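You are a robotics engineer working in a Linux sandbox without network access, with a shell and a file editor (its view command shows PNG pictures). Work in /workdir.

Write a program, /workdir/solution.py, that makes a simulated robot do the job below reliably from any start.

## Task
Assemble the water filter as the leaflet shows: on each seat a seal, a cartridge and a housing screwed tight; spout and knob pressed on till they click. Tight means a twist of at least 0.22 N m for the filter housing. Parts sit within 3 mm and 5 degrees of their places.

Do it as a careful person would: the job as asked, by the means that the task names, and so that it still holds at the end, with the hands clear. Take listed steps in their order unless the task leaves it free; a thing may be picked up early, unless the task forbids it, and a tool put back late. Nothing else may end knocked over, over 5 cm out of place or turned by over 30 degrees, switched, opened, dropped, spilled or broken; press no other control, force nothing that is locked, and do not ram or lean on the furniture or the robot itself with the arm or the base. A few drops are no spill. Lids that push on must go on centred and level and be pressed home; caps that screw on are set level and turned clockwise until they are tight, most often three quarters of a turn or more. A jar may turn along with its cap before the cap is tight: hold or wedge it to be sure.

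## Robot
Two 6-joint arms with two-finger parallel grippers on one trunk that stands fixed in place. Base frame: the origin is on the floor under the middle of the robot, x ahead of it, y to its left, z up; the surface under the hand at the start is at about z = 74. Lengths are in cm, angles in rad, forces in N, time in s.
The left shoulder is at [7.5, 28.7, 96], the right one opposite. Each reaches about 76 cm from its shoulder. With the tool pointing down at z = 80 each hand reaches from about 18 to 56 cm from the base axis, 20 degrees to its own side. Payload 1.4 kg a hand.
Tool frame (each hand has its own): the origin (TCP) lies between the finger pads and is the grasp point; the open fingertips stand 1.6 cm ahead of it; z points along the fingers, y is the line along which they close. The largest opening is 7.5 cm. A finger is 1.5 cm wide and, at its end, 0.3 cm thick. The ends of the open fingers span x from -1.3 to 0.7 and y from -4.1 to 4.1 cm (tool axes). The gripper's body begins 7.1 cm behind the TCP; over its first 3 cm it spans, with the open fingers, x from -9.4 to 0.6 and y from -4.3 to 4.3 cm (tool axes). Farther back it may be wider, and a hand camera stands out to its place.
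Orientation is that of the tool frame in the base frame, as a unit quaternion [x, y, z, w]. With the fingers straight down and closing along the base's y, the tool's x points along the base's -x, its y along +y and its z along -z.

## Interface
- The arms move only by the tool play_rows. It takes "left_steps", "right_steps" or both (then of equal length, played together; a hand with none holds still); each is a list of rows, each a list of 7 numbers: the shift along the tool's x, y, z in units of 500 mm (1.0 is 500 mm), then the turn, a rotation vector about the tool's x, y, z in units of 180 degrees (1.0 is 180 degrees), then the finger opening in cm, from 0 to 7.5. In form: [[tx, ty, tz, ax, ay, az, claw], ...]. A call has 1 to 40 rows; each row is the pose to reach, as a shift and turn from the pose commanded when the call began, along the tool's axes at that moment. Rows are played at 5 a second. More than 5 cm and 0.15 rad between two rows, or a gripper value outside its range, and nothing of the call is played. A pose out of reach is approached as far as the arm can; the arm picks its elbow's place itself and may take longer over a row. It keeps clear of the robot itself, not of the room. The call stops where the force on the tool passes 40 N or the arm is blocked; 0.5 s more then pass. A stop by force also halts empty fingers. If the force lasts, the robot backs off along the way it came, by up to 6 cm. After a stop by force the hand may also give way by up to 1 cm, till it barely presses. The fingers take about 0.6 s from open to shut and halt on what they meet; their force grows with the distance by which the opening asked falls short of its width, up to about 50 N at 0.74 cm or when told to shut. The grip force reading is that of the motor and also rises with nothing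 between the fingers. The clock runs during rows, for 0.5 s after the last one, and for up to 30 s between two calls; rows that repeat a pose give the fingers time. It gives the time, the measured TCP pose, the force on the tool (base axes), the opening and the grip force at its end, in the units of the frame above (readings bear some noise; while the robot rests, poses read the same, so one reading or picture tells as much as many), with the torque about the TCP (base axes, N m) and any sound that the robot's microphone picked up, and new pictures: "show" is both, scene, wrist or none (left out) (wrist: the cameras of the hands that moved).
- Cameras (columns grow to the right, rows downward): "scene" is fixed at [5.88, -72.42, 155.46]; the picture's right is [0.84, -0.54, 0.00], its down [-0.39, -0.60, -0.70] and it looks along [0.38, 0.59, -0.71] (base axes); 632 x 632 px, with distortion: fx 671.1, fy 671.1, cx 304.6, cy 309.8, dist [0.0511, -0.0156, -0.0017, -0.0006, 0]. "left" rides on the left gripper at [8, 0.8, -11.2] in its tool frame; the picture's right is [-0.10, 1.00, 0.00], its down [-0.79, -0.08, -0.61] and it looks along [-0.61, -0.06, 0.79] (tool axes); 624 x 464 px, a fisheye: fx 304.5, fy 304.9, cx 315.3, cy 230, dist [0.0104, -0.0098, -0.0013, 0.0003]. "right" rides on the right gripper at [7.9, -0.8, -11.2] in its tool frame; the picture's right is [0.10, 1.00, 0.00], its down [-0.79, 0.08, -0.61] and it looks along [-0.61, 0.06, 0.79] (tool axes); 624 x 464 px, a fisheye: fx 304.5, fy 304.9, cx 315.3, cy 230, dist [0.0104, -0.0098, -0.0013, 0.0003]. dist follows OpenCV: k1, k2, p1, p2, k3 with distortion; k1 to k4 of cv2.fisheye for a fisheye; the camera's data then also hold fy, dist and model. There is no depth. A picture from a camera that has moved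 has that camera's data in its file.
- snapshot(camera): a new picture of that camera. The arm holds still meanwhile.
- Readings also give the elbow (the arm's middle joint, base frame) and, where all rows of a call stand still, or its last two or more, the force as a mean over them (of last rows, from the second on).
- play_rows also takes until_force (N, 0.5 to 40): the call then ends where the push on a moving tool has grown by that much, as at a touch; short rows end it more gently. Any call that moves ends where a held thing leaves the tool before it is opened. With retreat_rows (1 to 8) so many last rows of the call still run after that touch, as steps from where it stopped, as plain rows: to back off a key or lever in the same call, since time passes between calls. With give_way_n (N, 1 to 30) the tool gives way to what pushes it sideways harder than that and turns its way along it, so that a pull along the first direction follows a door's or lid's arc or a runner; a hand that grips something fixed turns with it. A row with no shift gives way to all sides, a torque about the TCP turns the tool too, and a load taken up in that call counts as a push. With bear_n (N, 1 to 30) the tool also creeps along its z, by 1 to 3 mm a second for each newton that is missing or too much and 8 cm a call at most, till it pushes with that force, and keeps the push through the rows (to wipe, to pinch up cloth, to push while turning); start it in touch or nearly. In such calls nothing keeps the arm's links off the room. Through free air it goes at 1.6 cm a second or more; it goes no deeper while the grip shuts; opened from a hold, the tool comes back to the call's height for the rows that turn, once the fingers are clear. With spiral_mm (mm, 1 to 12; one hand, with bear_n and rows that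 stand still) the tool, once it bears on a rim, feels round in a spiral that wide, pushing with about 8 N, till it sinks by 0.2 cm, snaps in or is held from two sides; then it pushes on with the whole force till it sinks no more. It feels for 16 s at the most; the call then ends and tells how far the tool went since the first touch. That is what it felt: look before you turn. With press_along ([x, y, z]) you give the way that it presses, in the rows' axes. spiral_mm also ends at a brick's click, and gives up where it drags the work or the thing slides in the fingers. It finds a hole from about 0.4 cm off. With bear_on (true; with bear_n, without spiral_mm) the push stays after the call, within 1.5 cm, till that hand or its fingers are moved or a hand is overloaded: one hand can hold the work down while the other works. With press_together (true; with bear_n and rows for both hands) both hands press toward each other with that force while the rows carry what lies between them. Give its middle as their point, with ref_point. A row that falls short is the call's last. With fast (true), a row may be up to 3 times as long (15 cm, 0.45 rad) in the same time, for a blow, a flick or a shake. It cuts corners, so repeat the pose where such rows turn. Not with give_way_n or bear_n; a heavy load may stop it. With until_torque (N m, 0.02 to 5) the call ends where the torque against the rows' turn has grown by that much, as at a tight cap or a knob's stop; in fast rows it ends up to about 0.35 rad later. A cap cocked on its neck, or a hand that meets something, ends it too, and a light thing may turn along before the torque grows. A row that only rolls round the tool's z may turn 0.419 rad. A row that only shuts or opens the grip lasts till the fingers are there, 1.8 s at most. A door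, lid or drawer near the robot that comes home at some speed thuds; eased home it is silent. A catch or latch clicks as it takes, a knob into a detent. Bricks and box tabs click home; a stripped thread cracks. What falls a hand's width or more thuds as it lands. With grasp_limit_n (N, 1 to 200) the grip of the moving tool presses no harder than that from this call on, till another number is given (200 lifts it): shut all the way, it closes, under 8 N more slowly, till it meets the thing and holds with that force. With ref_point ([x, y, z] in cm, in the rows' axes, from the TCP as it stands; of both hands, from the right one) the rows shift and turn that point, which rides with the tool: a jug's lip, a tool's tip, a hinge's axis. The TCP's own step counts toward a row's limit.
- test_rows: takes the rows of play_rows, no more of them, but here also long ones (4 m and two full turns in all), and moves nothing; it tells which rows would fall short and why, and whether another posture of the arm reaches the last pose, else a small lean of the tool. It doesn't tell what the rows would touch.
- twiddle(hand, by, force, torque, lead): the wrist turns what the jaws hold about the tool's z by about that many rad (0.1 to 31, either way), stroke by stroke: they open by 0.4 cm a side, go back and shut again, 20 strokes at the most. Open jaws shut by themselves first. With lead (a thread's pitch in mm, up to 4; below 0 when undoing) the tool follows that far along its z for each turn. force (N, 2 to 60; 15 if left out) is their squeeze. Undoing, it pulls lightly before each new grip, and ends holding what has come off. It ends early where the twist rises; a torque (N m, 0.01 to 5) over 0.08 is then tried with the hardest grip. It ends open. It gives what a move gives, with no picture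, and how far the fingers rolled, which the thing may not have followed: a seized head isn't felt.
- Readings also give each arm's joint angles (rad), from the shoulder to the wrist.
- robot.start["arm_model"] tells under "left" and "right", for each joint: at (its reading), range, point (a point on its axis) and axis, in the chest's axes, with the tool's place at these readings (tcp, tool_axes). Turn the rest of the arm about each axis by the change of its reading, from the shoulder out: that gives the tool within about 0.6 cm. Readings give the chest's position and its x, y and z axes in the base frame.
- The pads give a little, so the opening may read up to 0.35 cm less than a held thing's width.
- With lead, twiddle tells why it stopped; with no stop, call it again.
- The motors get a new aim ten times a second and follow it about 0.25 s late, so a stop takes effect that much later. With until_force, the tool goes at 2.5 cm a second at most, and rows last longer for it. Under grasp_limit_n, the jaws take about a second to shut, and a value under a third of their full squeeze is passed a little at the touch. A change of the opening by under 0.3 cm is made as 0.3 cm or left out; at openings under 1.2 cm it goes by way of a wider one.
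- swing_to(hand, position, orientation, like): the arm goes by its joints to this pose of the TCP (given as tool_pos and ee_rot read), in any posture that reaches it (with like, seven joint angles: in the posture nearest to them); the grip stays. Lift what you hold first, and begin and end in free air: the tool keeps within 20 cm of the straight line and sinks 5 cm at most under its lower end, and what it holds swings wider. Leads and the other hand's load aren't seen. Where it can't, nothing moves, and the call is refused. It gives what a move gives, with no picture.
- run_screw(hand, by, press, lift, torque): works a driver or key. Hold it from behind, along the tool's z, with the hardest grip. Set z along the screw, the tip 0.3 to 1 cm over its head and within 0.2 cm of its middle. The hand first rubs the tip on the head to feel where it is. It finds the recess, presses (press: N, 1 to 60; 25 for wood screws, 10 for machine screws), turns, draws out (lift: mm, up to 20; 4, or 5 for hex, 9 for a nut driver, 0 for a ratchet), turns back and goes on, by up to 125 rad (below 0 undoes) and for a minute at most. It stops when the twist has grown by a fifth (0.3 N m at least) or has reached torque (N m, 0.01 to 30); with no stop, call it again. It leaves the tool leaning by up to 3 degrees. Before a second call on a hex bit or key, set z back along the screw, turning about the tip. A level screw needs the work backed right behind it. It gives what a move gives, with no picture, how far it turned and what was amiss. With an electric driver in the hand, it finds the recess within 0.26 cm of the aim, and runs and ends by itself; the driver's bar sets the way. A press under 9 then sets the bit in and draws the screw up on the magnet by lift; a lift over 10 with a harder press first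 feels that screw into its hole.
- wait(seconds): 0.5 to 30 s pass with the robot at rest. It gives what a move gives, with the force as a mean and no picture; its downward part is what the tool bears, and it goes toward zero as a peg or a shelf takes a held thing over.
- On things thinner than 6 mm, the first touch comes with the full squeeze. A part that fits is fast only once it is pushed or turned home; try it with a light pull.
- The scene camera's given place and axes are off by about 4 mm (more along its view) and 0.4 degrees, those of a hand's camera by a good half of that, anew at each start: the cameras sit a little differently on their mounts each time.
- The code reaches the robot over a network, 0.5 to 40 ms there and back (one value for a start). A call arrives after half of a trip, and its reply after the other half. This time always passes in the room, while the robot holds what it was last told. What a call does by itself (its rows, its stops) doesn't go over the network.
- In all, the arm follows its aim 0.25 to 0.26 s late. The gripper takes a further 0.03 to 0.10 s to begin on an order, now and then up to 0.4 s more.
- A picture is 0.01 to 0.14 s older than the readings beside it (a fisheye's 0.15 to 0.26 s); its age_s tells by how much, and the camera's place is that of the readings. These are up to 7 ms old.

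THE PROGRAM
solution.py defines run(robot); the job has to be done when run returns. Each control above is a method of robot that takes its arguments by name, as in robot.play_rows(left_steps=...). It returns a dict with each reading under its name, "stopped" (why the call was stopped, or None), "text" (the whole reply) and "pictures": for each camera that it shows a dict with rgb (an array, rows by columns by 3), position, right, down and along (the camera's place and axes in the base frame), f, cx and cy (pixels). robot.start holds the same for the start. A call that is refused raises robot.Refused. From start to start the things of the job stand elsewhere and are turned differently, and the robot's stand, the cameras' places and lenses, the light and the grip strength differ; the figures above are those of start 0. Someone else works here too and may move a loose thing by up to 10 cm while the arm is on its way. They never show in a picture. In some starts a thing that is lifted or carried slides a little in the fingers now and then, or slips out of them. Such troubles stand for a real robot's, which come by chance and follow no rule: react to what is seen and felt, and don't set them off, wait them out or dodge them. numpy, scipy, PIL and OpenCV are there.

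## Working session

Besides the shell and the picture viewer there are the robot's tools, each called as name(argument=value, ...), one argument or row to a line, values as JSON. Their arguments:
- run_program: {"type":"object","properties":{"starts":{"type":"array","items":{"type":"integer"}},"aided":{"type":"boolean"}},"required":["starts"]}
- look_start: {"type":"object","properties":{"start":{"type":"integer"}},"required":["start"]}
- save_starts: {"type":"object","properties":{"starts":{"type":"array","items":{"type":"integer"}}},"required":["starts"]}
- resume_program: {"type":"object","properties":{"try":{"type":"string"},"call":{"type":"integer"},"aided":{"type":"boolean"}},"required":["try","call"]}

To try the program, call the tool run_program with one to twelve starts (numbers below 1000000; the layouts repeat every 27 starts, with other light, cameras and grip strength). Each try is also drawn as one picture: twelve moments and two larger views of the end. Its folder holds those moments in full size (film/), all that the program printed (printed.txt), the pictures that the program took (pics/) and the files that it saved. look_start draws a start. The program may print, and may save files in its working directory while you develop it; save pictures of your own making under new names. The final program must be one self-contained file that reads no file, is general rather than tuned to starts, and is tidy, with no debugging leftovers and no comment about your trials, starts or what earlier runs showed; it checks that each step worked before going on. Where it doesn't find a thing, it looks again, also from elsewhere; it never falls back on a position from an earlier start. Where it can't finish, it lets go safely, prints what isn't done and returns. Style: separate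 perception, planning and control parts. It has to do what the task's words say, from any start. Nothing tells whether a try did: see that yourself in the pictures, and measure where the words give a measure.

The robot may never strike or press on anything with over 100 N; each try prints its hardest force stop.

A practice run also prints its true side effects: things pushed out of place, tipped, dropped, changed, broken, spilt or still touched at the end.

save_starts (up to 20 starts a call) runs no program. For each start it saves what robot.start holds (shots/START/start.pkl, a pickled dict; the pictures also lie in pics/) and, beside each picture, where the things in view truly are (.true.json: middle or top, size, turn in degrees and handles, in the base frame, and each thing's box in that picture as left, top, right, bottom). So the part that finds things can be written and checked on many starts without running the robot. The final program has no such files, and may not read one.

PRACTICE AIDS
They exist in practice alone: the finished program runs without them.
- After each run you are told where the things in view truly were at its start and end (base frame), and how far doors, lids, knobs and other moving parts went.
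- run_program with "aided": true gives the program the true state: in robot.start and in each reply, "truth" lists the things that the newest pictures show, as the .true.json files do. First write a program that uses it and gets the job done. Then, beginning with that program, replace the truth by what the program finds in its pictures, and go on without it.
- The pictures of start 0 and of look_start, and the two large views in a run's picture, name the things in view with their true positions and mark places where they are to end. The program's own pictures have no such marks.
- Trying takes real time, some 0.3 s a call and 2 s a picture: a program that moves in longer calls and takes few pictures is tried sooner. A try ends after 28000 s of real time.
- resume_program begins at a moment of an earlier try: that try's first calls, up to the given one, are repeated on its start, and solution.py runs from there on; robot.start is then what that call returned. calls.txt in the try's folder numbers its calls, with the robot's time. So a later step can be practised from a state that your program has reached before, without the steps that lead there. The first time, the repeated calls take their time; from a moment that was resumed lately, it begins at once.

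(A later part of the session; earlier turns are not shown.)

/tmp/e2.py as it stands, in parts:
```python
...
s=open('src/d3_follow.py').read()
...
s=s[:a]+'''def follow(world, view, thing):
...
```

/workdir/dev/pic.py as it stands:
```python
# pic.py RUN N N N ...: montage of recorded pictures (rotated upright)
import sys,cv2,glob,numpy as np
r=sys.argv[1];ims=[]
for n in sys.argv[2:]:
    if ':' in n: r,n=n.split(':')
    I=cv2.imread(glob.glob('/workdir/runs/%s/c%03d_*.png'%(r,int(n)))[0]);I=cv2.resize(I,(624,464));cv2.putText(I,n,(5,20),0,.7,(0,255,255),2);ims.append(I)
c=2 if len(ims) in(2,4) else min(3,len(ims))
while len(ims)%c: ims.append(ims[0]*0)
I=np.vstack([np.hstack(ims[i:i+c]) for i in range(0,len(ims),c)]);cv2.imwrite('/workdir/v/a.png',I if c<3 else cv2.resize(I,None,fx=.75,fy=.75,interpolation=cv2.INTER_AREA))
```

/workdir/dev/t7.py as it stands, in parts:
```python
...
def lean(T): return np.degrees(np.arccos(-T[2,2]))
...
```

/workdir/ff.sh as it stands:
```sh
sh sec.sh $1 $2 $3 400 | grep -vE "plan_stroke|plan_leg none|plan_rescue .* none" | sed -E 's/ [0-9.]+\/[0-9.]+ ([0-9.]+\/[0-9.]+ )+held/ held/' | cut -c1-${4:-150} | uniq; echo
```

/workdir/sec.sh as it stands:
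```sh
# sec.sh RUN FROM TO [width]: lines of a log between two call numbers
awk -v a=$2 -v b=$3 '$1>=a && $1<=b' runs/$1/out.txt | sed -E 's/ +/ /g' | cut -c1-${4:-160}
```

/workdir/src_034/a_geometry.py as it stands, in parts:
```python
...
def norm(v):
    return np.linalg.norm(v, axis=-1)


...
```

```bash
cd /workdir; R=034 H=75 S=400 C=4 python3 dev/ov.py fit_seated seal 104:41 104:49 104:55 104:62 104:68 104:88 104:108 104:142; sh sec.sh 034_start111 1 130 170 | grep -E "=====|fit_seated|plan_touch|let_go"; sh sec.sh 034_start106 1 100 170 | grep -E "=====|fit_seated|plan_touch|let_go"
```

```text
 12 ===== seal on seat 1 t36 cpu11
 23 let_go lag [-0. 0. 0.16]
 27 fit_seated [0.48 -0. 3.87] tilt [18. 5.] yaw 29 0.95/0.90 0.95/0.90 0.96/0.89 | T [-10.96 0.29 4.04] tilt 19 yaw 170 
 27 plan_touch draw 0.7 [0.39 -0.92 -0.] lean38 
 35 fit_seated [0.43 0.01 3.86] tilt [17. 6.] yaw 30 0.95/0.85 0.96/0.88 0.96/0.86 | T [-11.06 0.3 3.94] tilt 18 yaw 171 
 35 plan_touch push 0.6 [-0.43 0.9 0.] lean38 
 41 fit_seated [0.15 -0.22 3.54] tilt [12. 7.] yaw -88 0.96/0.80 0.94/0.80 0.97/0.80 | T [-11.38 0.15 3.84] tilt 15 yaw 171 
 41 plan_touch draw 0.9 [0.58 -0.82 -0.] lean52 
 48 fit_seated [0.04 -0.1 2.95] tilt [-0. 1.] yaw -89 0.95/0.65 0.95/0.65 0.95/0.65 | T [-11.58 0.17 3.04] tilt 0 yaw 166 
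 48 ===== seal on seat 2 t142 cpu13
 59 let_go lag [-0.09 0.2 0.4]
 62 fit_seated [0.05 -0.12 2.97] tilt [0. 1.] yaw 179 0.95/0.67 0.95/0.67 0.95/0.66 | T [-2.71 0.04 3.04] tilt 0 yaw 81 
 62 ===== seal on seat 3 t185 cpu14
 74 let_go lag [-0.06 -0.15 0.27]
 77 fit_seated [-0.01 -0.33 3.55] tilt [15. -4.] yaw -120 0.94/0.92 0.93/0.93 0.91/0.93 | T [6.45 -0.14 3.94] tilt 18 yaw 135 
 77 plan_touch draw 0.9 [-0.14 -0.99 0.] lean52 
 85 fit_seated [0.23 -0.28 3.75] tilt [17. -5.] yaw 0 0.91/0.88 0.94/0.88 0.90/0.89 | T [6.45 -0.14 3.94] tilt 18 yaw 135 
 85 plan_touch push 0.6 [0.16 0.99 -0.] lean38 
 91 fit_seated [0.04 -0.37 3.5] tilt [15. -1.] yaw -119 0.96/0.57 0.96/0.88 0.97/0.86 | T [6.37 -0.03 3.84] tilt 17 yaw 135 
 91 plan_touch draw 1.0 [0.06 -1. 0.] lean52 
 98 fit_seated [-0.01 -1.13 3.78] tilt [4. -19.] yaw -90 0.87/0.89 0.84/0.88 0.85/0.89 | T [6.24 -0.92 4.14] tilt 21 yaw 103 
 98 plan_touch push 1.7 [0.95 0.32 -0.] lean52 
104 fit_seated [-0.08 -0.48 3.68] tilt [7. -15.] yaw -90 0.89/0.83 0.88/0.84 0.88/0.84 | T [6.21 -0.41 3.94] tilt 18 yaw 100 
104 plan_touch draw 0.9 [-0.84 -0.54 0.] lean38 
111 fit_seated [-0.04 -0.39 3.76] tilt [7. -16.] yaw -60 0.84/0.84 0.85/0.84 0.84/0.84 | T [6.21 -0.41 3.94] tilt 18 yaw 100 
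111 plan_touch push 1.1 [0.85 0.52 -0.] lean52 
117 fit_seated [-0.12 -0.03 3.] tilt [0. 1.] yaw -120 0.93/0.67 0.93/0.67 0.93/0.67 | T [6.07 0.02 3.04] tilt 0 yaw 100 
117 ===== white cartridge t340 cpu17
129 let_go lag [0.15 -0.05 0.42]
 12 ===== seal on seat 3 t33 cpu10
 23 let_go lag [-0.03 -0.05 0.06]
 26 fit_seated [-0.28 -0.1 3.41] tilt [2. -13.] yaw 165 0.99/0.81 0.99/0.81 1.00/0.82 | T [6.08 -0.26 3.84] tilt 15 yaw 87 
 26 plan_touch draw 0.2 [-0.93 -0.36 0.] lean10 
 34 fit_seated [-0.17 -0.07 2.98] tilt [1. 0.] yaw 165 0.77/0.81 0.77/0.81 0.77/0.81 | T [6.02 -0.04 3.04] tilt 0 yaw 87 
 34 ===== seal on seat 1 t100 cpu12
 48 let_go lag [0.04 -0.14 -0.13]
 51 fit_seated [-0.06 -0.08 2.97] tilt [0. 0.] yaw -89 0.98/0.64 0.98/0.64 0.98/0.64 | T [-11.59 0.02 3.04] tilt 0 yaw -172 
 51 ===== seal on seat 2 t148 cpu13
 63 let_go lag [-0.05 -0.29 -0.15]
 66 fit_seated [-0.01 0.02 3.6] tilt [12. 5.] yaw -74 1.00/0.94 1.00/0.95 0.99/0.95 | T [-2.51 0.09 3.84] tilt 16 yaw -145 
 66 plan_touch draw 0.7 [0.54 -0.84 -0.] lean45 
 74 fit_seated [0.2 -0.3 3.49] tilt [11. 9.] yaw -73 0.94/0.75 0.93/0.82 0.92/0.75 | T [-2.61 0.11 3.84] tilt 15 yaw -145 
 74 plan_touch push 0.3 [-0.79 0.61 0.] lean19 
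 80 fit_seated [0.22 -0.17 3.42] tilt [10. 8.] yaw -73 0.99/0.85 0.99/0.85 0.99/0.85 | T [-2.61 0.11 3.84] tilt 15 yaw -145 
 80 plan_touch draw 1.0 [0.76 -0.66 -0.] lean45 
 87 fit_seated [0.06 -0.12 2.98] tilt [0. 1.] yaw -74 0.95/0.64 0.95/0.64 0.95/0.64 | T [-2.73 0.03 3.04] tilt 0 yaw -150 
 87 ===== white cartridge t250 cpu14
```

View /workdir/v/a.png

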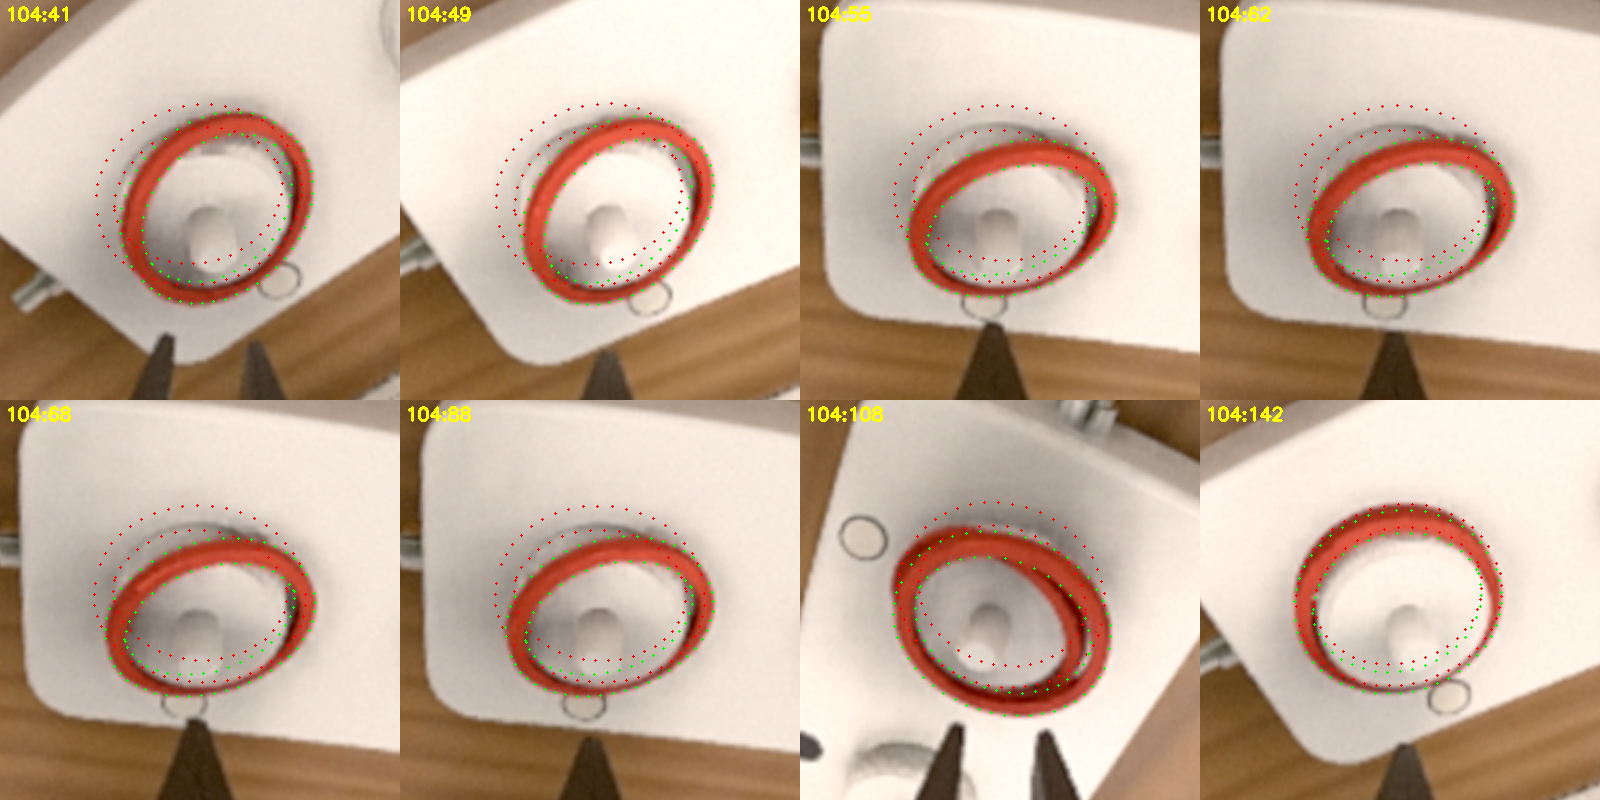

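```bash
cd /workdir; python3 - <<'E'
import re,glob,numpy as np
f=lambda s:np.array([float(x) for x in s.split()])
for r in sorted(glob.glob('runs/034_*')):
    L=open(r+'/out.txt').read().split('===== ')[1:4]
    for b in L:
        b=b.split('plan_touch')[0]
        h=re.findall(r'held at \[(.*?)\] tilt \[(.*?)\] \| T \[(.*?)\] tilt (\d+)',b)
        lag=re.findall(r'let_go lag \[(.*?)\]',b);s=re.findall(r'fit_seated \[(.*?)\] tilt \[(.*?)\].*T \[(.*?)\] tilt (\d+)',b);lean=re.findall(r'site lean(\d+)',b)
        if not h or not s: continue
        x0=(-11.5,-2.7,6.1)[int(b[13])-1];H,t,T=map(f,h[-1][:3]);u=t/np.linalg.norm(t);v=np.array([-u[1],u[0]]);o=T[:2]-[x0,0];ts=f(s[0][1]);os_=f(s[0][2])[:2]-[x0,0]
        print(r[-3:],b[13],'lean',lean[-1],'tilt %.0f(%s)'%(np.linalg.norm(t),h[-1][3]),'far %.2f side %.2f z %.2f (est %.2f)'%(o@u,o@v,T[2],H[2]),'lagz %.2f'%f(lag[-1])[2],'-> OK' if s[0][3]=='0' else '-> tilt far %.0f side %.0f  off far %.2f side %.2f'%(ts@u,ts@v,os_@u,os_@v))
E
```

```text
100 3 lean 14 tilt 6(6) far 0.31 side 0.07 z 4.94 (est 4.89) lagz 0.02 -> OK
100 1 lean 14 tilt 7(7) far 0.48 side 0.14 z 4.94 (est 4.89) lagz 0.02 -> OK
100 2 lean 19 tilt 8(8) far 0.53 side 0.07 z 5.04 (est 4.92) lagz 0.05 -> OK
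101 3 lean 12 tilt 4(4) far 0.38 side 0.10 z 4.84 (est 4.67) lagz 0.06 -> OK
101 1 lean 17 tilt 5(6) far 0.47 side -0.26 z 4.84 (est 4.64) lagz 0.30 -> tilt far -17 side -1  off far -0.64 side -0.06
101 2 lean 17 tilt 5(5) far 0.24 side -0.17 z 4.84 (est 4.73) lagz 0.22 -> OK
102 1 lean 15 tilt 4(5) far 0.27 side -0.15 z 4.74 (est 4.58) lagz 0.04 -> OK
102 2 lean 14 tilt 5(5) far 0.30 side 0.13 z 4.74 (est 4.60) lagz 0.19 -> tilt far -11 side -5  off far -0.10 side -0.07
102 3 lean 12 tilt 4(4) far 0.35 side 0.20 z 4.64 (est 4.54) lagz 0.07 -> OK
103 1 lean 15 tilt 7(7) far 0.40 side -0.07 z 4.84 (est 4.69) lagz 0.23 -> tilt far -15 side -1  off far -0.52 side 0.02
103 2 lean 22 tilt 10(11) far 0.37 side -0.42 z 5.04 (est 4.95) lagz -0.01 -> OK
103 3 lean 20 tilt 6(6) far 0.46 side -0.13 z 4.84 (est 4.68) lagz 0.29 -> tilt far -10 side -6  off far -0.12 side -0.15
104 3 lean 30 tilt 5(4) far 0.41 side 0.01 z 4.64 (est 4.61) lagz 0.12 -> OK
104 1 lean 21 tilt 7(7) far 0.51 side -0.03 z 4.74 (est 4.65) lagz 0.36 -> tilt far -16 side -2  off far -0.51 side -0.14
105 1 lean 11 tilt 4(5) far 0.41 side -0.06 z 5.04 (est 4.90) lagz -0.00 -> OK
105 3 lean 12 tilt 6(6) far 0.35 side 0.09 z 5.14 (est 5.00) lagz 0.09 -> OK
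105 2 lean 21 tilt 7(7) far 0.36 side -0.17 z 5.04 (est 4.88) lagz 0.14 -> tilt far -15 side -5  off far -0.46 side -0.12
106 3 lean 11 tilt 4(5) far 0.44 side -0.35 z 4.74 (est 4.55) lagz 0.06 -> tilt far -13 side 1  off far -0.25 side 0.08
106 1 lean 32 tilt 7(8) far 0.49 side -0.03 z 5.04 (est 4.98) lagz -0.13 -> OK
106 2 lean 22 tilt 7(8) far 0.48 side -0.21 z 5.14 (est 4.98) lagz -0.15 -> tilt far 2 side -13  off far 0.03 side -0.21
107 1 lean 15 tilt 5(6) far 0.34 side -0.12 z 4.74 (est 4.65) lagz 0.17 -> OK
107 3 lean 16 tilt 5(5) far 0.33 side 0.14 z 4.84 (est 4.74) lagz 0.02 -> OK
107 2 lean 16 tilt 7(8) far 0.40 side -0.09 z 4.84 (est 4.71) lagz 0.13 -> OK
108 3 lean 21 tilt 9(9) far 0.52 side -0.02 z 5.04 (est 4.91) lagz -0.27 -> OK
108 2 lean 20 tilt 7(7) far 0.42 side -0.08 z 4.84 (est 4.77) lagz -0.10 -> OK
108 1 lean 15 tilt 5(6) far 0.36 side -0.21 z 4.94 (est 4.85) lagz 0.06 -> OK
109 3 lean 13 tilt 6(6) far 0.45 side -0.17 z 4.84 (est 4.65) lagz -0.14 -> OK
109 1 lean 17 tilt 6(7) far 0.54 side -0.02 z 5.04 (est 4.90) lagz -0.02 -> OK
109 2 lean 20 tilt 6(7) far 0.40 side -0.31 z 4.84 (est 4.73) lagz 0.25 -> OK
110 3 lean 13 tilt 6(6) far 0.35 side 0.07 z 4.84 (est 4.73) lagz 0.08 -> OK
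110 1 lean 15 tilt 5(5) far 0.35 side 0.07 z 4.74 (est 4.72) lagz 0.11 -> OK
110 2 lean 19 tilt 6(6) far 0.47 side 0.16 z 4.84 (est 4.76) lagz 0.00 -> tilt far -8 side 13  off far -0.22 side 0.28
111 1 lean 36 tilt 8(7) far 0.46 side -0.33 z 4.84 (est 4.73) lagz 0.16 -> tilt far -18 side -5  off far -0.54 side -0.29
111 2 lean 45 tilt 9(9) far 0.56 side 0.21 z 4.94 (est 4.94) lagz 0.40 -> OK
111 3 lean 46 tilt 9(9) far 0.37 side -0.23 z 4.84 (est 4.77) lagz 0.27 -> tilt far -13 side -9  off far -0.33 side -0.17
```

```bash
cd /workdir; for s in 105 108; do n=$(grep "===== spout" runs/034_start$s/out.txt | awk '{print $1}'); sh ff.sh 034_start$s $n $((n+32)) 190; done; n=$(grep "===== spout" runs/034_start110/out.txt | awk '{print $1}'); sh ff.sh 034_start110 $n 460 190 | grep -v "sight_base\|fit_held"
```

```text
318 ===== spout t968 cpu26
318 plan_leg right 3.3 [50.73 -32.45 75.87] lean25 o2.4 -> site lean68 
322 triangulate loose [50.5 -32.35 76.41] tilt 94.8 roll 33.7 0.91/0.00 0.59/0.00 | T [50.5 -31.9 76.2] tilt 95 yaw 32 
322 plan_leg right 4.2 [50.5 -32.35 76.41] lean46 o2.4 -> site lean62 
322 pick_up t982
322 follow_spout spout [0.11 -0.06 0.] 0.87/0.00 
323 follow_spout spout [-0.24 -0.05 -0.] 0.98/0.00 
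325 shut w0.65 of 0.78 
326 fit_held [0.07 -0.03 0.03] 0.0 0.61/0.26 w0.65 
326 plan_leg right 2.1 [50.29 -32.18 80.03] lean45 o2.4 -> site lean62 
327 fit_held [0. -0.06 0.] 0.0 0.70/0.26 w0.65 
327 sight_base [0.15 0.03 0.13] 0.4 held at [15.89 -8.16 12.67] tilt [-6. 30.] | T [12.63 -4.07 11.2] tilt 32 yaw -173 
327 put_on t1003
328 fit_held [-0.01 -0.04 -0.01] 0.0 0.83/0.26 w0.65 
328 fit_held [-0. -0.02 -0.] 0.0 0.74/0.26 w0.65 
328 sight_base [-0.03 0.1 -0.18] 0.1 0.96/0.08 held at [13.5 2.38 7.3] tilt [-0. -0.] | T [11.29 3.31 7.2] tilt 1 yaw 166 
329 fit_held [0.01 0. 0.] 0.0 0.61/0.26 w0.65 
329 sight_base [-0.04 0.06 -0.05] 0.1 0.89/0.09 held at [13.6 2.17 6.24] tilt [0. 0.] | T [11.43 3.13 6.2] tilt 1 yaw 166 
331 !! stopped in row 4 (right hand): the held thing left the tool; the commanded pose is now the 
331 MISHAP the right arm stopped: stopped in row 4 (right hand): the held thing left the tool; the commanded pose is now the measured one
331 search spout
332 sight_base [0.08 -0.06 0.11] 0.5 0.98/0.70 0.96/0.52 
332 add spout [74.56 -23.43 75.05] | T [61.8 -3.4 75.] tilt 94 yaw 119 
332 review CHANGED [] 
332 MISHAP no spout was found within reach
333 end t1030 cpu38

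320 ===== spout t974 cpu29
320 plan_leg right 4.0 [40.27 -38.61 74.8] lean21 o2.4 -> site lean75 
324 triangulate loose [39.66 -38.76 75.02] tilt 95.2 roll 0.9 0.97/0.00 0.62/0.00 | T [39.9 -38.3 75.] tilt 94 yaw 71 
324 plan_leg right 3.6 [39.66 -38.76 75.02] lean27 o2.4 -> site lean68 
324 pick_up t992
324 follow_spout spout [0.01 0.13 0.] 0.98/0.00 
325 follow_spout spout [-0.07 -0. 0.] 0.98/0.00 
327 shut w0.78 of 0.78 
328 fit_held [-0.01 0.04 -0.] 0.0 0.61/0.26 w0.78 
328 plan_leg right 3.0 [39.6 -38.68 78.69] lean27 o2.4 -> site lean67 
329 !! stopped in row 5 (right hand): the held thing left the tool; the commanded pose is now the thud 
329 MISHAP the right arm stopped: stopped in row 5 (right hand): the held thing left the tool; the commanded pose is now the measured one
329 search spout
330 add spout [76.14 -29.32 75.05] | T [39.6 -39.3 75.] tilt 94 yaw -103 
330 review CHANGED [] 
330 MISHAP no spout was found within reach
331 end t1023 cpu41

305 ===== spout t972 cpu33
305 plan_leg right 7.2 [62.76 -10.51 74.86] lean29 o2.4 -> [36.62 -33.4 76.58] lean34 
309 triangulate loose [61.39 -10.4 75.5] tilt 95.1 roll 18.2 0.85/0.00 0.59/0.00 | T [62. -10. 75.5] tilt 94 yaw 69 
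309 plan_leg right 6.9 [61.39 -10.4 75.5] lean20 o2.4 -> [30.52 -28.66 76.77] lean11 
309 pick_up t988
309 follow_spout spout [-0.01 -0.03 -0.] 0.90/0.00 
310 follow_spout spout [0.12 -0.02 -0.] 0.83/0.00 
312 MISHAP the right hand missed its grip
312 let_go lag [0.1 0.07 0.15]
314 plan_leg right 6.9 [61.5 -10.46 75.5] lean20 o2.4 -> [30.52 -29.83 76.84] lean11 
317 triangulate loose [61.33 -10.17 75.38] tilt 95.0 roll 15.2 0.85/0.00 0.60/0.00 | T [61.9 -9.6 75.4] tilt 94 yaw 68 
317 plan_leg right 7.0 [61.33 -10.17 75.38] lean18 o2.4 -> [30.52 -28.66 76.77] lean11 
317 pick_up t1016
317 follow_spout spout [0.08 0.24 -0.] 0.87/0.00 
318 follow_spout spout [0.11 -0.07 -0.] 0.86/0.00 
320 MISHAP the right hand missed its grip
320 let_go lag [0.43 -0.03 0.75]
322 plan_leg right 7.2 [61.53 -10.01 75.38] lean18 o2.4 -> [30.52 -29.83 76.84] lean11 
325 triangulate loose [61.4 -9.97 75.28] tilt 95.0 roll 15.2 0.87/0.00 0.61/0.00 | T [61.9 -9.6 75.4] tilt 94 yaw 68 
325 plan_leg right 7.5 [61.4 -9.97 75.28] lean18 o2.4 -> [30.52 -29.83 76.84] lean11 
325 pick_up t1046
325 follow_spout spout [0.06 0.19 0.] 0.89/0.00 
326 follow_spout spout [0.09 -0.15 0.] 0.86/0.00 
328 shut w0.76 of 0.78 
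329 plan_leg right 5.3 [61.21 -9.78 78.89] lean17 o2.4 -> [30.58 -29.73 76.86] lean11 
330 set_down t1066
332 !! stopped in row 8 (right hand): the held thing left the tool; the commanded pose is now the 
332 MISHAP the right arm stopped: stopped in row 8 (right hand): the held thing left the tool; the commanded pose is now the measured one
332 search spout
333 add spout [29.06 -28.11 74.8] | T [29.8 -28.7 75.] tilt 94 yaw -172 
333 review CHANGED [] 
333 plan_leg right 2.1 [29.06 -28.11 74.8] lean33 o2.4 -> site lean62 
337 triangulate loose [29.05 -28.81 75.13] tilt 96.5 roll 3.4 0.97/0.00 0.75/0.00 | T [29.8 -28.7 75.] tilt 94 yaw -172 
337 plan_leg right 2.1 [29.05 -28.81 75.13] lean34 o2.4 -> site lean62 
337 pick_up t1090
337 follow_spout spout [0.15 -0.2 0.] 0.98/0.00 
338 follow_spout spout [-0.34 0.33 0.] 0.95/0.00 
340 shut w0.78 of 0.78 
341 plan_leg right 2.1 [28.81 -28.28 78.8] lean34 o2.4 -> site lean61 
342 put_on t1110
389 MISHAP the spout does not go on
390 plan_leg right 5.3 [45.46 -15.89 88.66] lean61 o2.4 -> [27.87 -31.09 76.23] lean31 
391 set_down t1222
393 let_go lag [-0.26 -0.15 0.21]
395 plan_leg right 2.1 [28. -28. 75.36] lean31 o2.4 -> site lean62 
398 triangulate loose [27.53 -28.47 75.17] tilt 93.7 roll 2.2 0.97/0.00 0.61/0.00 | T [28.5 -28.3 75.] tilt 94 yaw 121 
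398 plan_leg right 2.1 [27.53 -28.47 75.17] lean31 o2.4 -> site lean62 
398 pick_up t1250
398 follow_spout spout [0.07 0.17 -0.] 0.97/0.00 
399 follow_spout spout [-0.14 -0.08 -0.] 0.98/0.00 
401 shut w0.78 of 0.78 
402 plan_leg right 2.1 [27.59 -28.29 78.86] lean31 o2.4 -> site lean62 
403 put_on t1268
415 let_go lag [0.08 0.01 0.43]
417 -- press_home t1301
421 hook_heading 172.1 expected 170.4 0.49/0.00 0.45/0.00 0.53/0.00 | T [11. 2.4 3.8] tilt 0 yaw 173 
422 begin_stroke t1320
425 shut w0.78 of 0.78 
426 let_go lag [0.14 -0.11 0.33]
432 hook_heading 78.6 expected 77.1 0.41/0.00 0.46/0.00 0.47/0.00 | T [14. 4.5 3.8] tilt 0 yaw 77 
433 begin_stroke t1358
436 shut w0.78 of 0.78 
437 let_go lag [0.02 -0.01 0.19]
444 hook_heading -0.3 expected 0.0 0.62/0.00 0.52/0.00 0.49/0.00 | T [16. 2.1 3.8] tilt 0 yaw 0 
445 begin_stroke t1405
448 shut w0.78 of 0.78 
450 !! snap 
450 press 22 N clicks 1 
450 let_go lag [0.01 0.05 -0.16]
453 end t1429 cpu53
```

```bash
cd /workdir; n=$(grep "===== black" runs/034_start106/out.txt | awk '{print $1}'); sh ff.sh 034_start106 $n $((n+22)) 190; grep -n "add\|base \[" runs/034_start106/out.txt | head -20 | cut -c1-150
```

```text
105 sight_base [-0.02 -0.06 0.1] 0.8 0.95/0.51 0.91/0.42 
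105 fit_seated [-0.03 0.03 4.59] tilt [-0. 0.] yaw 179 0.69/1.00 0.68/1.00 0.68/1.00 | T [-11.59 0.02 4.65] tilt 0 yaw -106 
105 ===== black cartridge t298 cpu16
105 plan_leg left 0.4 [54.77 35.57 77.78] lean29 o5.8 -> site lean29 
106 pick_up t302
106 follow black cartridge [0.04 0.02 0.08] 0.93/1.00 
107 follow black cartridge NONE 0.00/1.00 0.00/0.93 | T [61.7 34.6 77.8] tilt 0 yaw -70 
107 MISHAP the black cartridge is not where it was
107 search black cartridge
108 sight_base [0.12 0.14 -0.1] 0.3 1.00/0.58 0.97/0.51 
108 add black cartridge [65.52 36.71 75.76] | T [61.7 34.6 77.8] tilt 0 yaw -70 
108 review CHANGED [] 
108 MISHAP no black cartridge was found within reach
108 ===== orange cartridge t309 cpu17
108 plan_leg left 0.3 [35.44 47.68 77.58] lean20 o5.8 -> site lean19 
109 pick_up t314
109 follow orange cartridge [-0.09 0.17 0.09] 0.94/1.00 
110 follow orange cartridge [0.04 -0.07 0.09] 0.99/1.00 
112 shut w3.66 of 3.7 
113 fit_held [-0.01 -0.02 -0.06] 0.0 0.73/0.71 0.73/0.71 0.73/0.71 w3.66 
113 plan_leg left 0.0 [35.32 47.69 81.62] lean18 o5.8 -> site lean19 
114 fit_held [-0.11 -0.01 0.68] 0.0 0.90/0.75 w3.66 
114 sight_base [-0.04 0.03 0.06] 0.1 held at [9.84 2.11 13.8] tilt [-11. 9.] | T [9.42 2.76 13.85] tilt 13 yaw 176 
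114 plan_leg left 0.0 [51.68 19.55 91.98] lean33 o5.8 -> site lean19 
115 fit_held [-0.01 -0. 0.03] 0.0 0.96/0.75 w3.66 
115 sight_base [-0.03 0.05 0.08] 0.2 held at [9.49 2.11 14.11] tilt [-10. 9.] | T [9.12 2.82 14.25] tilt 13 yaw 175 
115 put_on t335
116 fit_held [0. 0. -0.02] 0.0 0.94/0.75 w3.66 
116 fit_held [0. -0. 0.] 0.0 0.94/0.75 w3.66 
116 sight_base [-0.01 -0.11 -0.06] 0.1 1.00/0.36 held at [6.32 -0.02 7.71] tilt [-0. 0.] | T [6.55 0.06 7.85] tilt 3 yaw -176 
117 fit_held [-0. 0. 0.01] 0.0 0.92/0.75 w3.66 
117 sight_base [0.02 -0.06 0.05] 0.0 1.00/0.36 held at [6.24 0.11 6.5] tilt [-0. -0.] | T [6.47 0.18 6.65] tilt 2 yaw -176 
121 let_go lag [0.17 -0.13 0.29]
124 sight_base [-0.05 0.02 0.07] 0.3 0.96/0.69 0.95/0.58 
124 fit_seated [-0.11 -0.05 4.4] tilt [-0. 0.] yaw 104 0.76/1.00 0.75/1.00 0.79/1.00 | T [6. -0.14 4.65] tilt 0 yaw -177 
124 ===== housing on seat 3 t357 cpu18
124 plan_leg right 3.2 [46.24 -36.84 76.66] lean33 o7.4 -> [45.87 -40.23 80.45] lean59 
124 plan_leg right 1.0 [33.19 -27.41 76.68] lean29 o7.4 -> site lean59 
124 plan_leg right 1.0 [50.92 -25.35 78.88] lean60 o7.4 -> site lean59 
127 pick_up t367
127 follow housing [0.24 0.38 0.06] 0.94/1.00 

1: 12 add housing [46.24 -36.84 76.66] | T [45.7 -36.9 76.8] tilt 90 yaw 84 
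2: 12 add housing [33.19 -27.41 76.68] | T [33. -27.5 76.8] tilt 90 yaw 124 
3: 12 add housing [50.92 -25.35 78.88] | T [50.5 -25.6 79.] tilt 0 yaw -65 
4: 12 add white cartridge [32.36 21.93 77.81] | T [32.4 21.8 77.8] tilt 0 yaw 74 
5: 12 add black cartridge [54.77 35.57 77.78] | T [54.9 35.2 77.8] tilt 0 yaw -69 
6: 12 add orange cartridge [35.44 47.68 77.58] | T [35.5 47.1 77.8] tilt 0 yaw 85 
7: 12 add knob [29.46 27.86 74.89] | T [29.5 27.6 74.9] tilt 0 yaw -34 
8: 12 add seal [41.7 -5.28 75.76] | T [41.3 -5.4 75.8] tilt 0 yaw -79 
9: 12 add seal [40.04 3.15 75.76] | T [39.7 3. 75.8] tilt 0 yaw -79 
10: 12 add seal [38.29 11.44 75.71] | T [38.1 11.3 75.8] tilt 0 yaw -79 
11: 12 add spout [62.02 -28.8 75.1] | T [61.4 -28.6 75.6] tilt 94 yaw 133 
12: 12 add seal rest [39.89 3.26 74.74]  
13: 12 add spout holder [60.12 -20.36 75.61]  
14: 12 base [56.11 11.03 74.5] 100.9 [5, 5] lacks []
20: 14 sight_base [0.1 -0.28 0.14] 0.6 0.81/0.59 0.93/0.52  
28: 19 sight_base [-0.08 0. 0.05] 0.3 0.99/0.48 0.90/0.46 held at [7.57 3.35 14.67] tilt [6. 0.] | T [7.81 3.38 14.74] tilt 5 yaw 108 
29: 19 sight_base [-0.08 0. 0.05] 0.3 0.99/0.48 0.90/0.46 held at [7.57 3.35 14.67] tilt [6. 0.] | T [7.81 3.38 14.74] tilt 5 yaw 108 
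33: 20  sight_base [0.1 -0.06 -0.01] 0.1 0.90/0.37 held at [6.07 0.31 6.87] tilt [0. 5.] | T [6.29 0.31 7.14] tilt 6 yaw 87 
35: 21  sight_base [0.01 0.01 0.01] 0.0 0.92/0.37 held at [6.18 0.52 4.55] tilt [-1. 4.] | T [6.33 0.51 4.74] tilt 5 yaw 87 
38: 26 sight_base [-0.05 -0.08 0.05] 0.4 0.97/0.57 0.96/0.56  
```

```bash
cd /workdir; python3 dev/pic.py 034_start108 330 034_start105:332 034_start106:108 034_start110:312 2>&1 | tail -1; ls runs/034_start110/c31*; python3 dev/pic.py 034_start108 330 034_start105:332 034_start106:108 034_start110:310
```

```text
IndexError: list index out of range
runs/034_start110/c310_right.png
runs/034_start110/c315_right.png
runs/034_start110/c316_right.png
runs/034_start110/c317_right.png
runs/034_start110/c318_right.png
```

View /workdir/v/a.png

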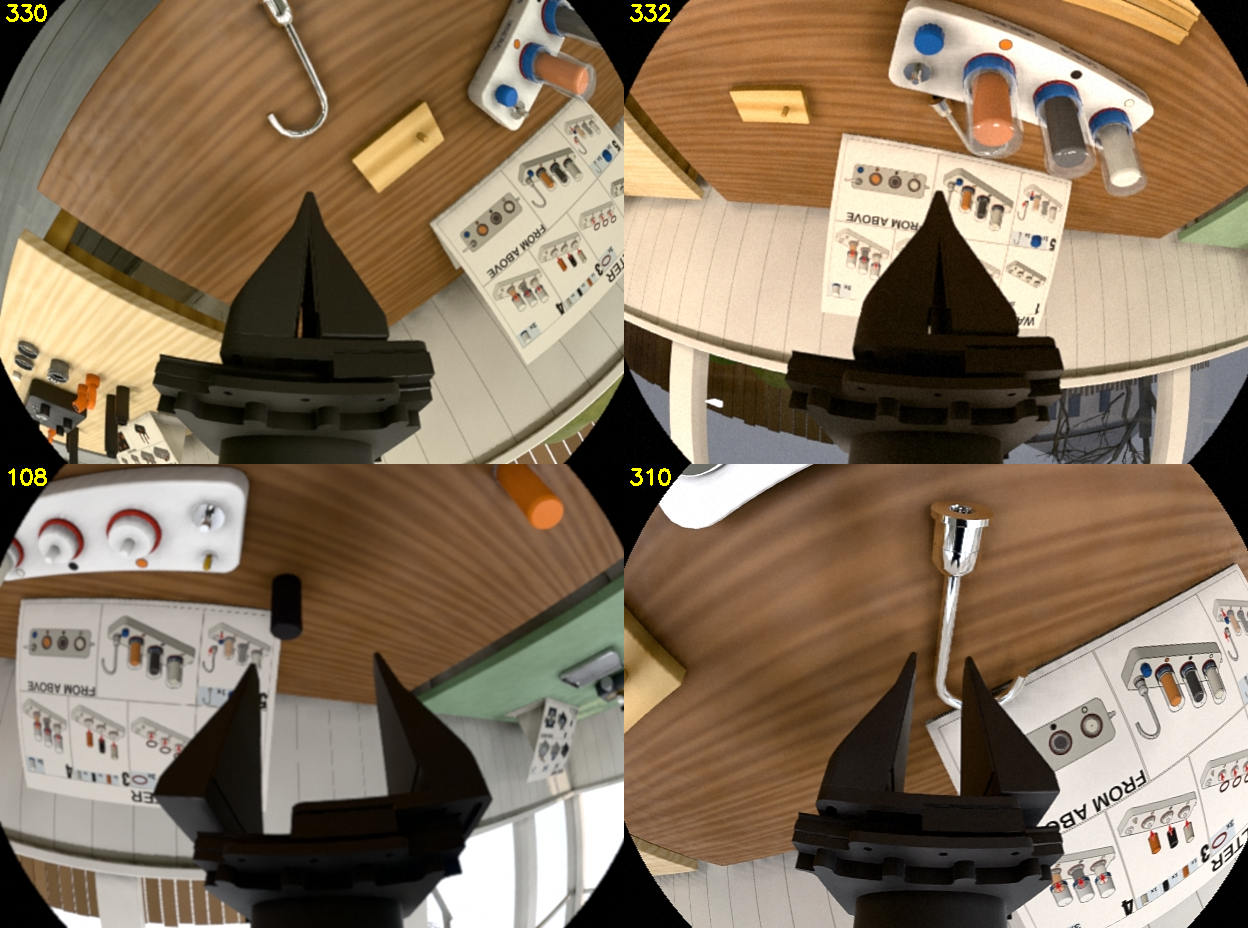

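```bash
cd /workdir && wc -l src/* && cat src/j_task*
```

```text
   145 src/a_geometry.py
   137 src/b_arm.py
   207 src/c1_parts.py
   308 src/c2_kinds.py
   208 src/d1_vision.py
   300 src/d2_find.py
   150 src/d3_follow.py
   245 src/e_plan.py
   187 src/f_paths.py
   251 src/h_control.py
   324 src/i_skills.py
   156 src/j_task.py
  2618 total


# ======================================================================================
# The task
# ======================================================================================

ATTEMPTS = 7
FINISHES = {SEAL: settle_seal, HOUSING: screw_tight, KNOB: press_home, SPOUT: press_home}


def choose_leg(rig, site):
    """The best way to bring any loose part of the right kind to a site."""
    world = rig.world
    for searched in (False, True):
        legs = [plan_leg(world, rig.models, thing, site) for thing in world.all(LOOSE, kind=site.kind)]
        legs = legs if any(legs) else [plan_rescue(world, rig.models, thing) for thing in world.all(LOOSE, kind=site.kind)]
        if any(legs):
            return min(filter(None, legs), key=lambda leg: leg.price)
        if not searched and world.lacks(site.kind):
            rig.search(site.kind)
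    raise Mishap(f"no {site.kind.name} was found within reach")


def choose_rescue(rig):
    """The best way to take up any part that is hemmed in, or None."""
    things = [thing for thing in rig.world.all(LOOSE) if thing.kind.grasps and hemmed_in(rig.world, rig.models, thing)]
    legs = [plan_rescue(rig.world, rig.models, thing) for thing in things]
    return min(filter(None, legs), key=lambda leg: leg.price, default=None)


def fetch(rig, choose):
    """Takes a chosen part in hand, after checking from above that all is still in its place."""
    leg = choose()
    for _ in range(4):
        if leg is None:
            return
        arm, place = rig.arms[leg.side], leg.thing.centre
        views = rig.views(arm, place, leg.thing, backed(leg.take), leg.opening)
        view = next(views)
        changed = review(rig.world, view)
        if leg.thing.kind is SPOUT:
            views = [view, *views]
            triangulate(rig.world, views)
            view, changed = views[-1], True
        if changed:
            leg = choose()
        if leg and leg.side == arm.side and leg.opening == arm.opening and norm(leg.thing.centre - place) < 4:
            return pick_up(rig, leg, view)
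    raise Mishap("things do not stay in their places")


def deliver(rig, arm, site, direct):
    """Takes the held part to its site, or to a place on the table where it can be taken in a better way."""
    world, thing = rig.world, arm.load
    for _ in range(4):
        leg = site and plan_leg(world, rig.models, thing, site, arm.side, arm.grasp, direct)
        leg = leg or plan_rest(world, rig.models, arm.side, thing, arm.grasp)
        grip, goal = arm.grip, leg.leave @ arm.grip
        for view in rig.views(arm, goal[:3, 3], like=leg.leave):
            changed = review(world, view)
            base = sight_base(world, view) if leg.stop.site else world.base.pose
            if base is not None:
                break
        else:
            raise Mishap("the filter base is not in sight")
        distance, angle = gap(grip, arm.grip)
        if not changed and distance < 0.6 and angle < 8 * DEG:
            leg.leave = goal @ inv(arm.grip)
            return put_on(rig, arm, leg, base) if leg.stop.site else set_down(rig, arm, leg)
    raise Mishap("things do not stay in their places")


def holder(rig):
    """The arm that holds a part, if any. A part that has slipped out is noted as lost."""
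    for arm in rig.arms.values():
        if arm.load and arm.holds:
            return arm
        if arm.load:
            arm.load.pose = arm.tool @ arm.grip
            arm.load.pose[2, 3], arm.load.state = TABLE, LOST
            arm.load = None
    return None


def fit(rig, site):
    """Fits one part and tells whether that worked."""
    failures = 0
    for attempt in range(ATTEMPTS):
        try:
            for _ in range(4):
                if site.thing is None:
                    if not holder(rig):
                        fetch(rig, partial(choose_leg, rig, site))
                        failures = 0
                    deliver(rig, holder(rig), site, direct=failures < 2)
            if site.thing is None:
                raise Mishap(f"the {site.kind.name} finds no way to its site")
            FINISHES.get(site.kind, confirm_seated)(rig, rig.busy, site)
            return True
        except Mishap as mishap:
            print(f"{site.name}, attempt {attempt + 1}: {mishap}")
            failures += 2 if isinstance(mishap, BadGrip) else 1
    return False


def empty_hands(rig):
    for _ in range(3):
        try:
            if arm := holder(rig):
                deliver(rig, arm, None, direct=False)
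        except Mishap as mishap:
            print(f"setting a part aside: {mishap}")


def bring_forward(rig):
    """Lays those parts out in the open that could not be taken well when their turn comes."""
    for _ in range(ATTEMPTS):
        try:
            fetch(rig, partial(choose_rescue, rig))
            if not holder(rig):
                return
        except Mishap as mishap:
            print(f"bringing a part forward: {mishap}")
        empty_hands(rig)


def farthest_first(world, sites):
    """Sites in such an order that no part is carried over those that have been fitted."""
    places = [thing.centre for thing in world.all(LOOSE) if any(thing.kind is site.kind for site in sites)]
    source = np.mean(places, 0) if places else world.base.centre
    return sorted(sites, key=lambda site: -norm(site.pose(world.base.pose, 0)[:3, 3] - source))


def assemble(rig, sites, done):
    """Follows the leaflet. The middle housing goes first, while there is room to turn it."""
    seals, cartridges, housings = sites[:3], sites[3:6], sites[6:9]
    bring_forward(rig)
    for step in (seals, cartridges, housings[1:2], housings[::2], sites[9:10], sites[10:]):
        for site in farthest_first(rig.world, step):
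            inside = [other for other in seals + cartridges if site in housings and (other.spot == site.spot).all()]
            if done.issuperset(inside) and fit(rig, site):
                done.add(site)
            empty_hands(rig)


def run(robot):
    rig, sites, done = Rig(robot), [Site(*row) for row in SITES], set()
    try:
        rig.survey()
        assemble(rig, sites, done)
        for arm in rig.arms.values():
            rig.park(arm)
    except Mishap as mishap:
        print(f"stopped: {mishap}")
    missing = [site.name for site in sites if site not in done]
    print("Not done: " + ", ".join(missing) if missing else "The water filter is assembled.")
```

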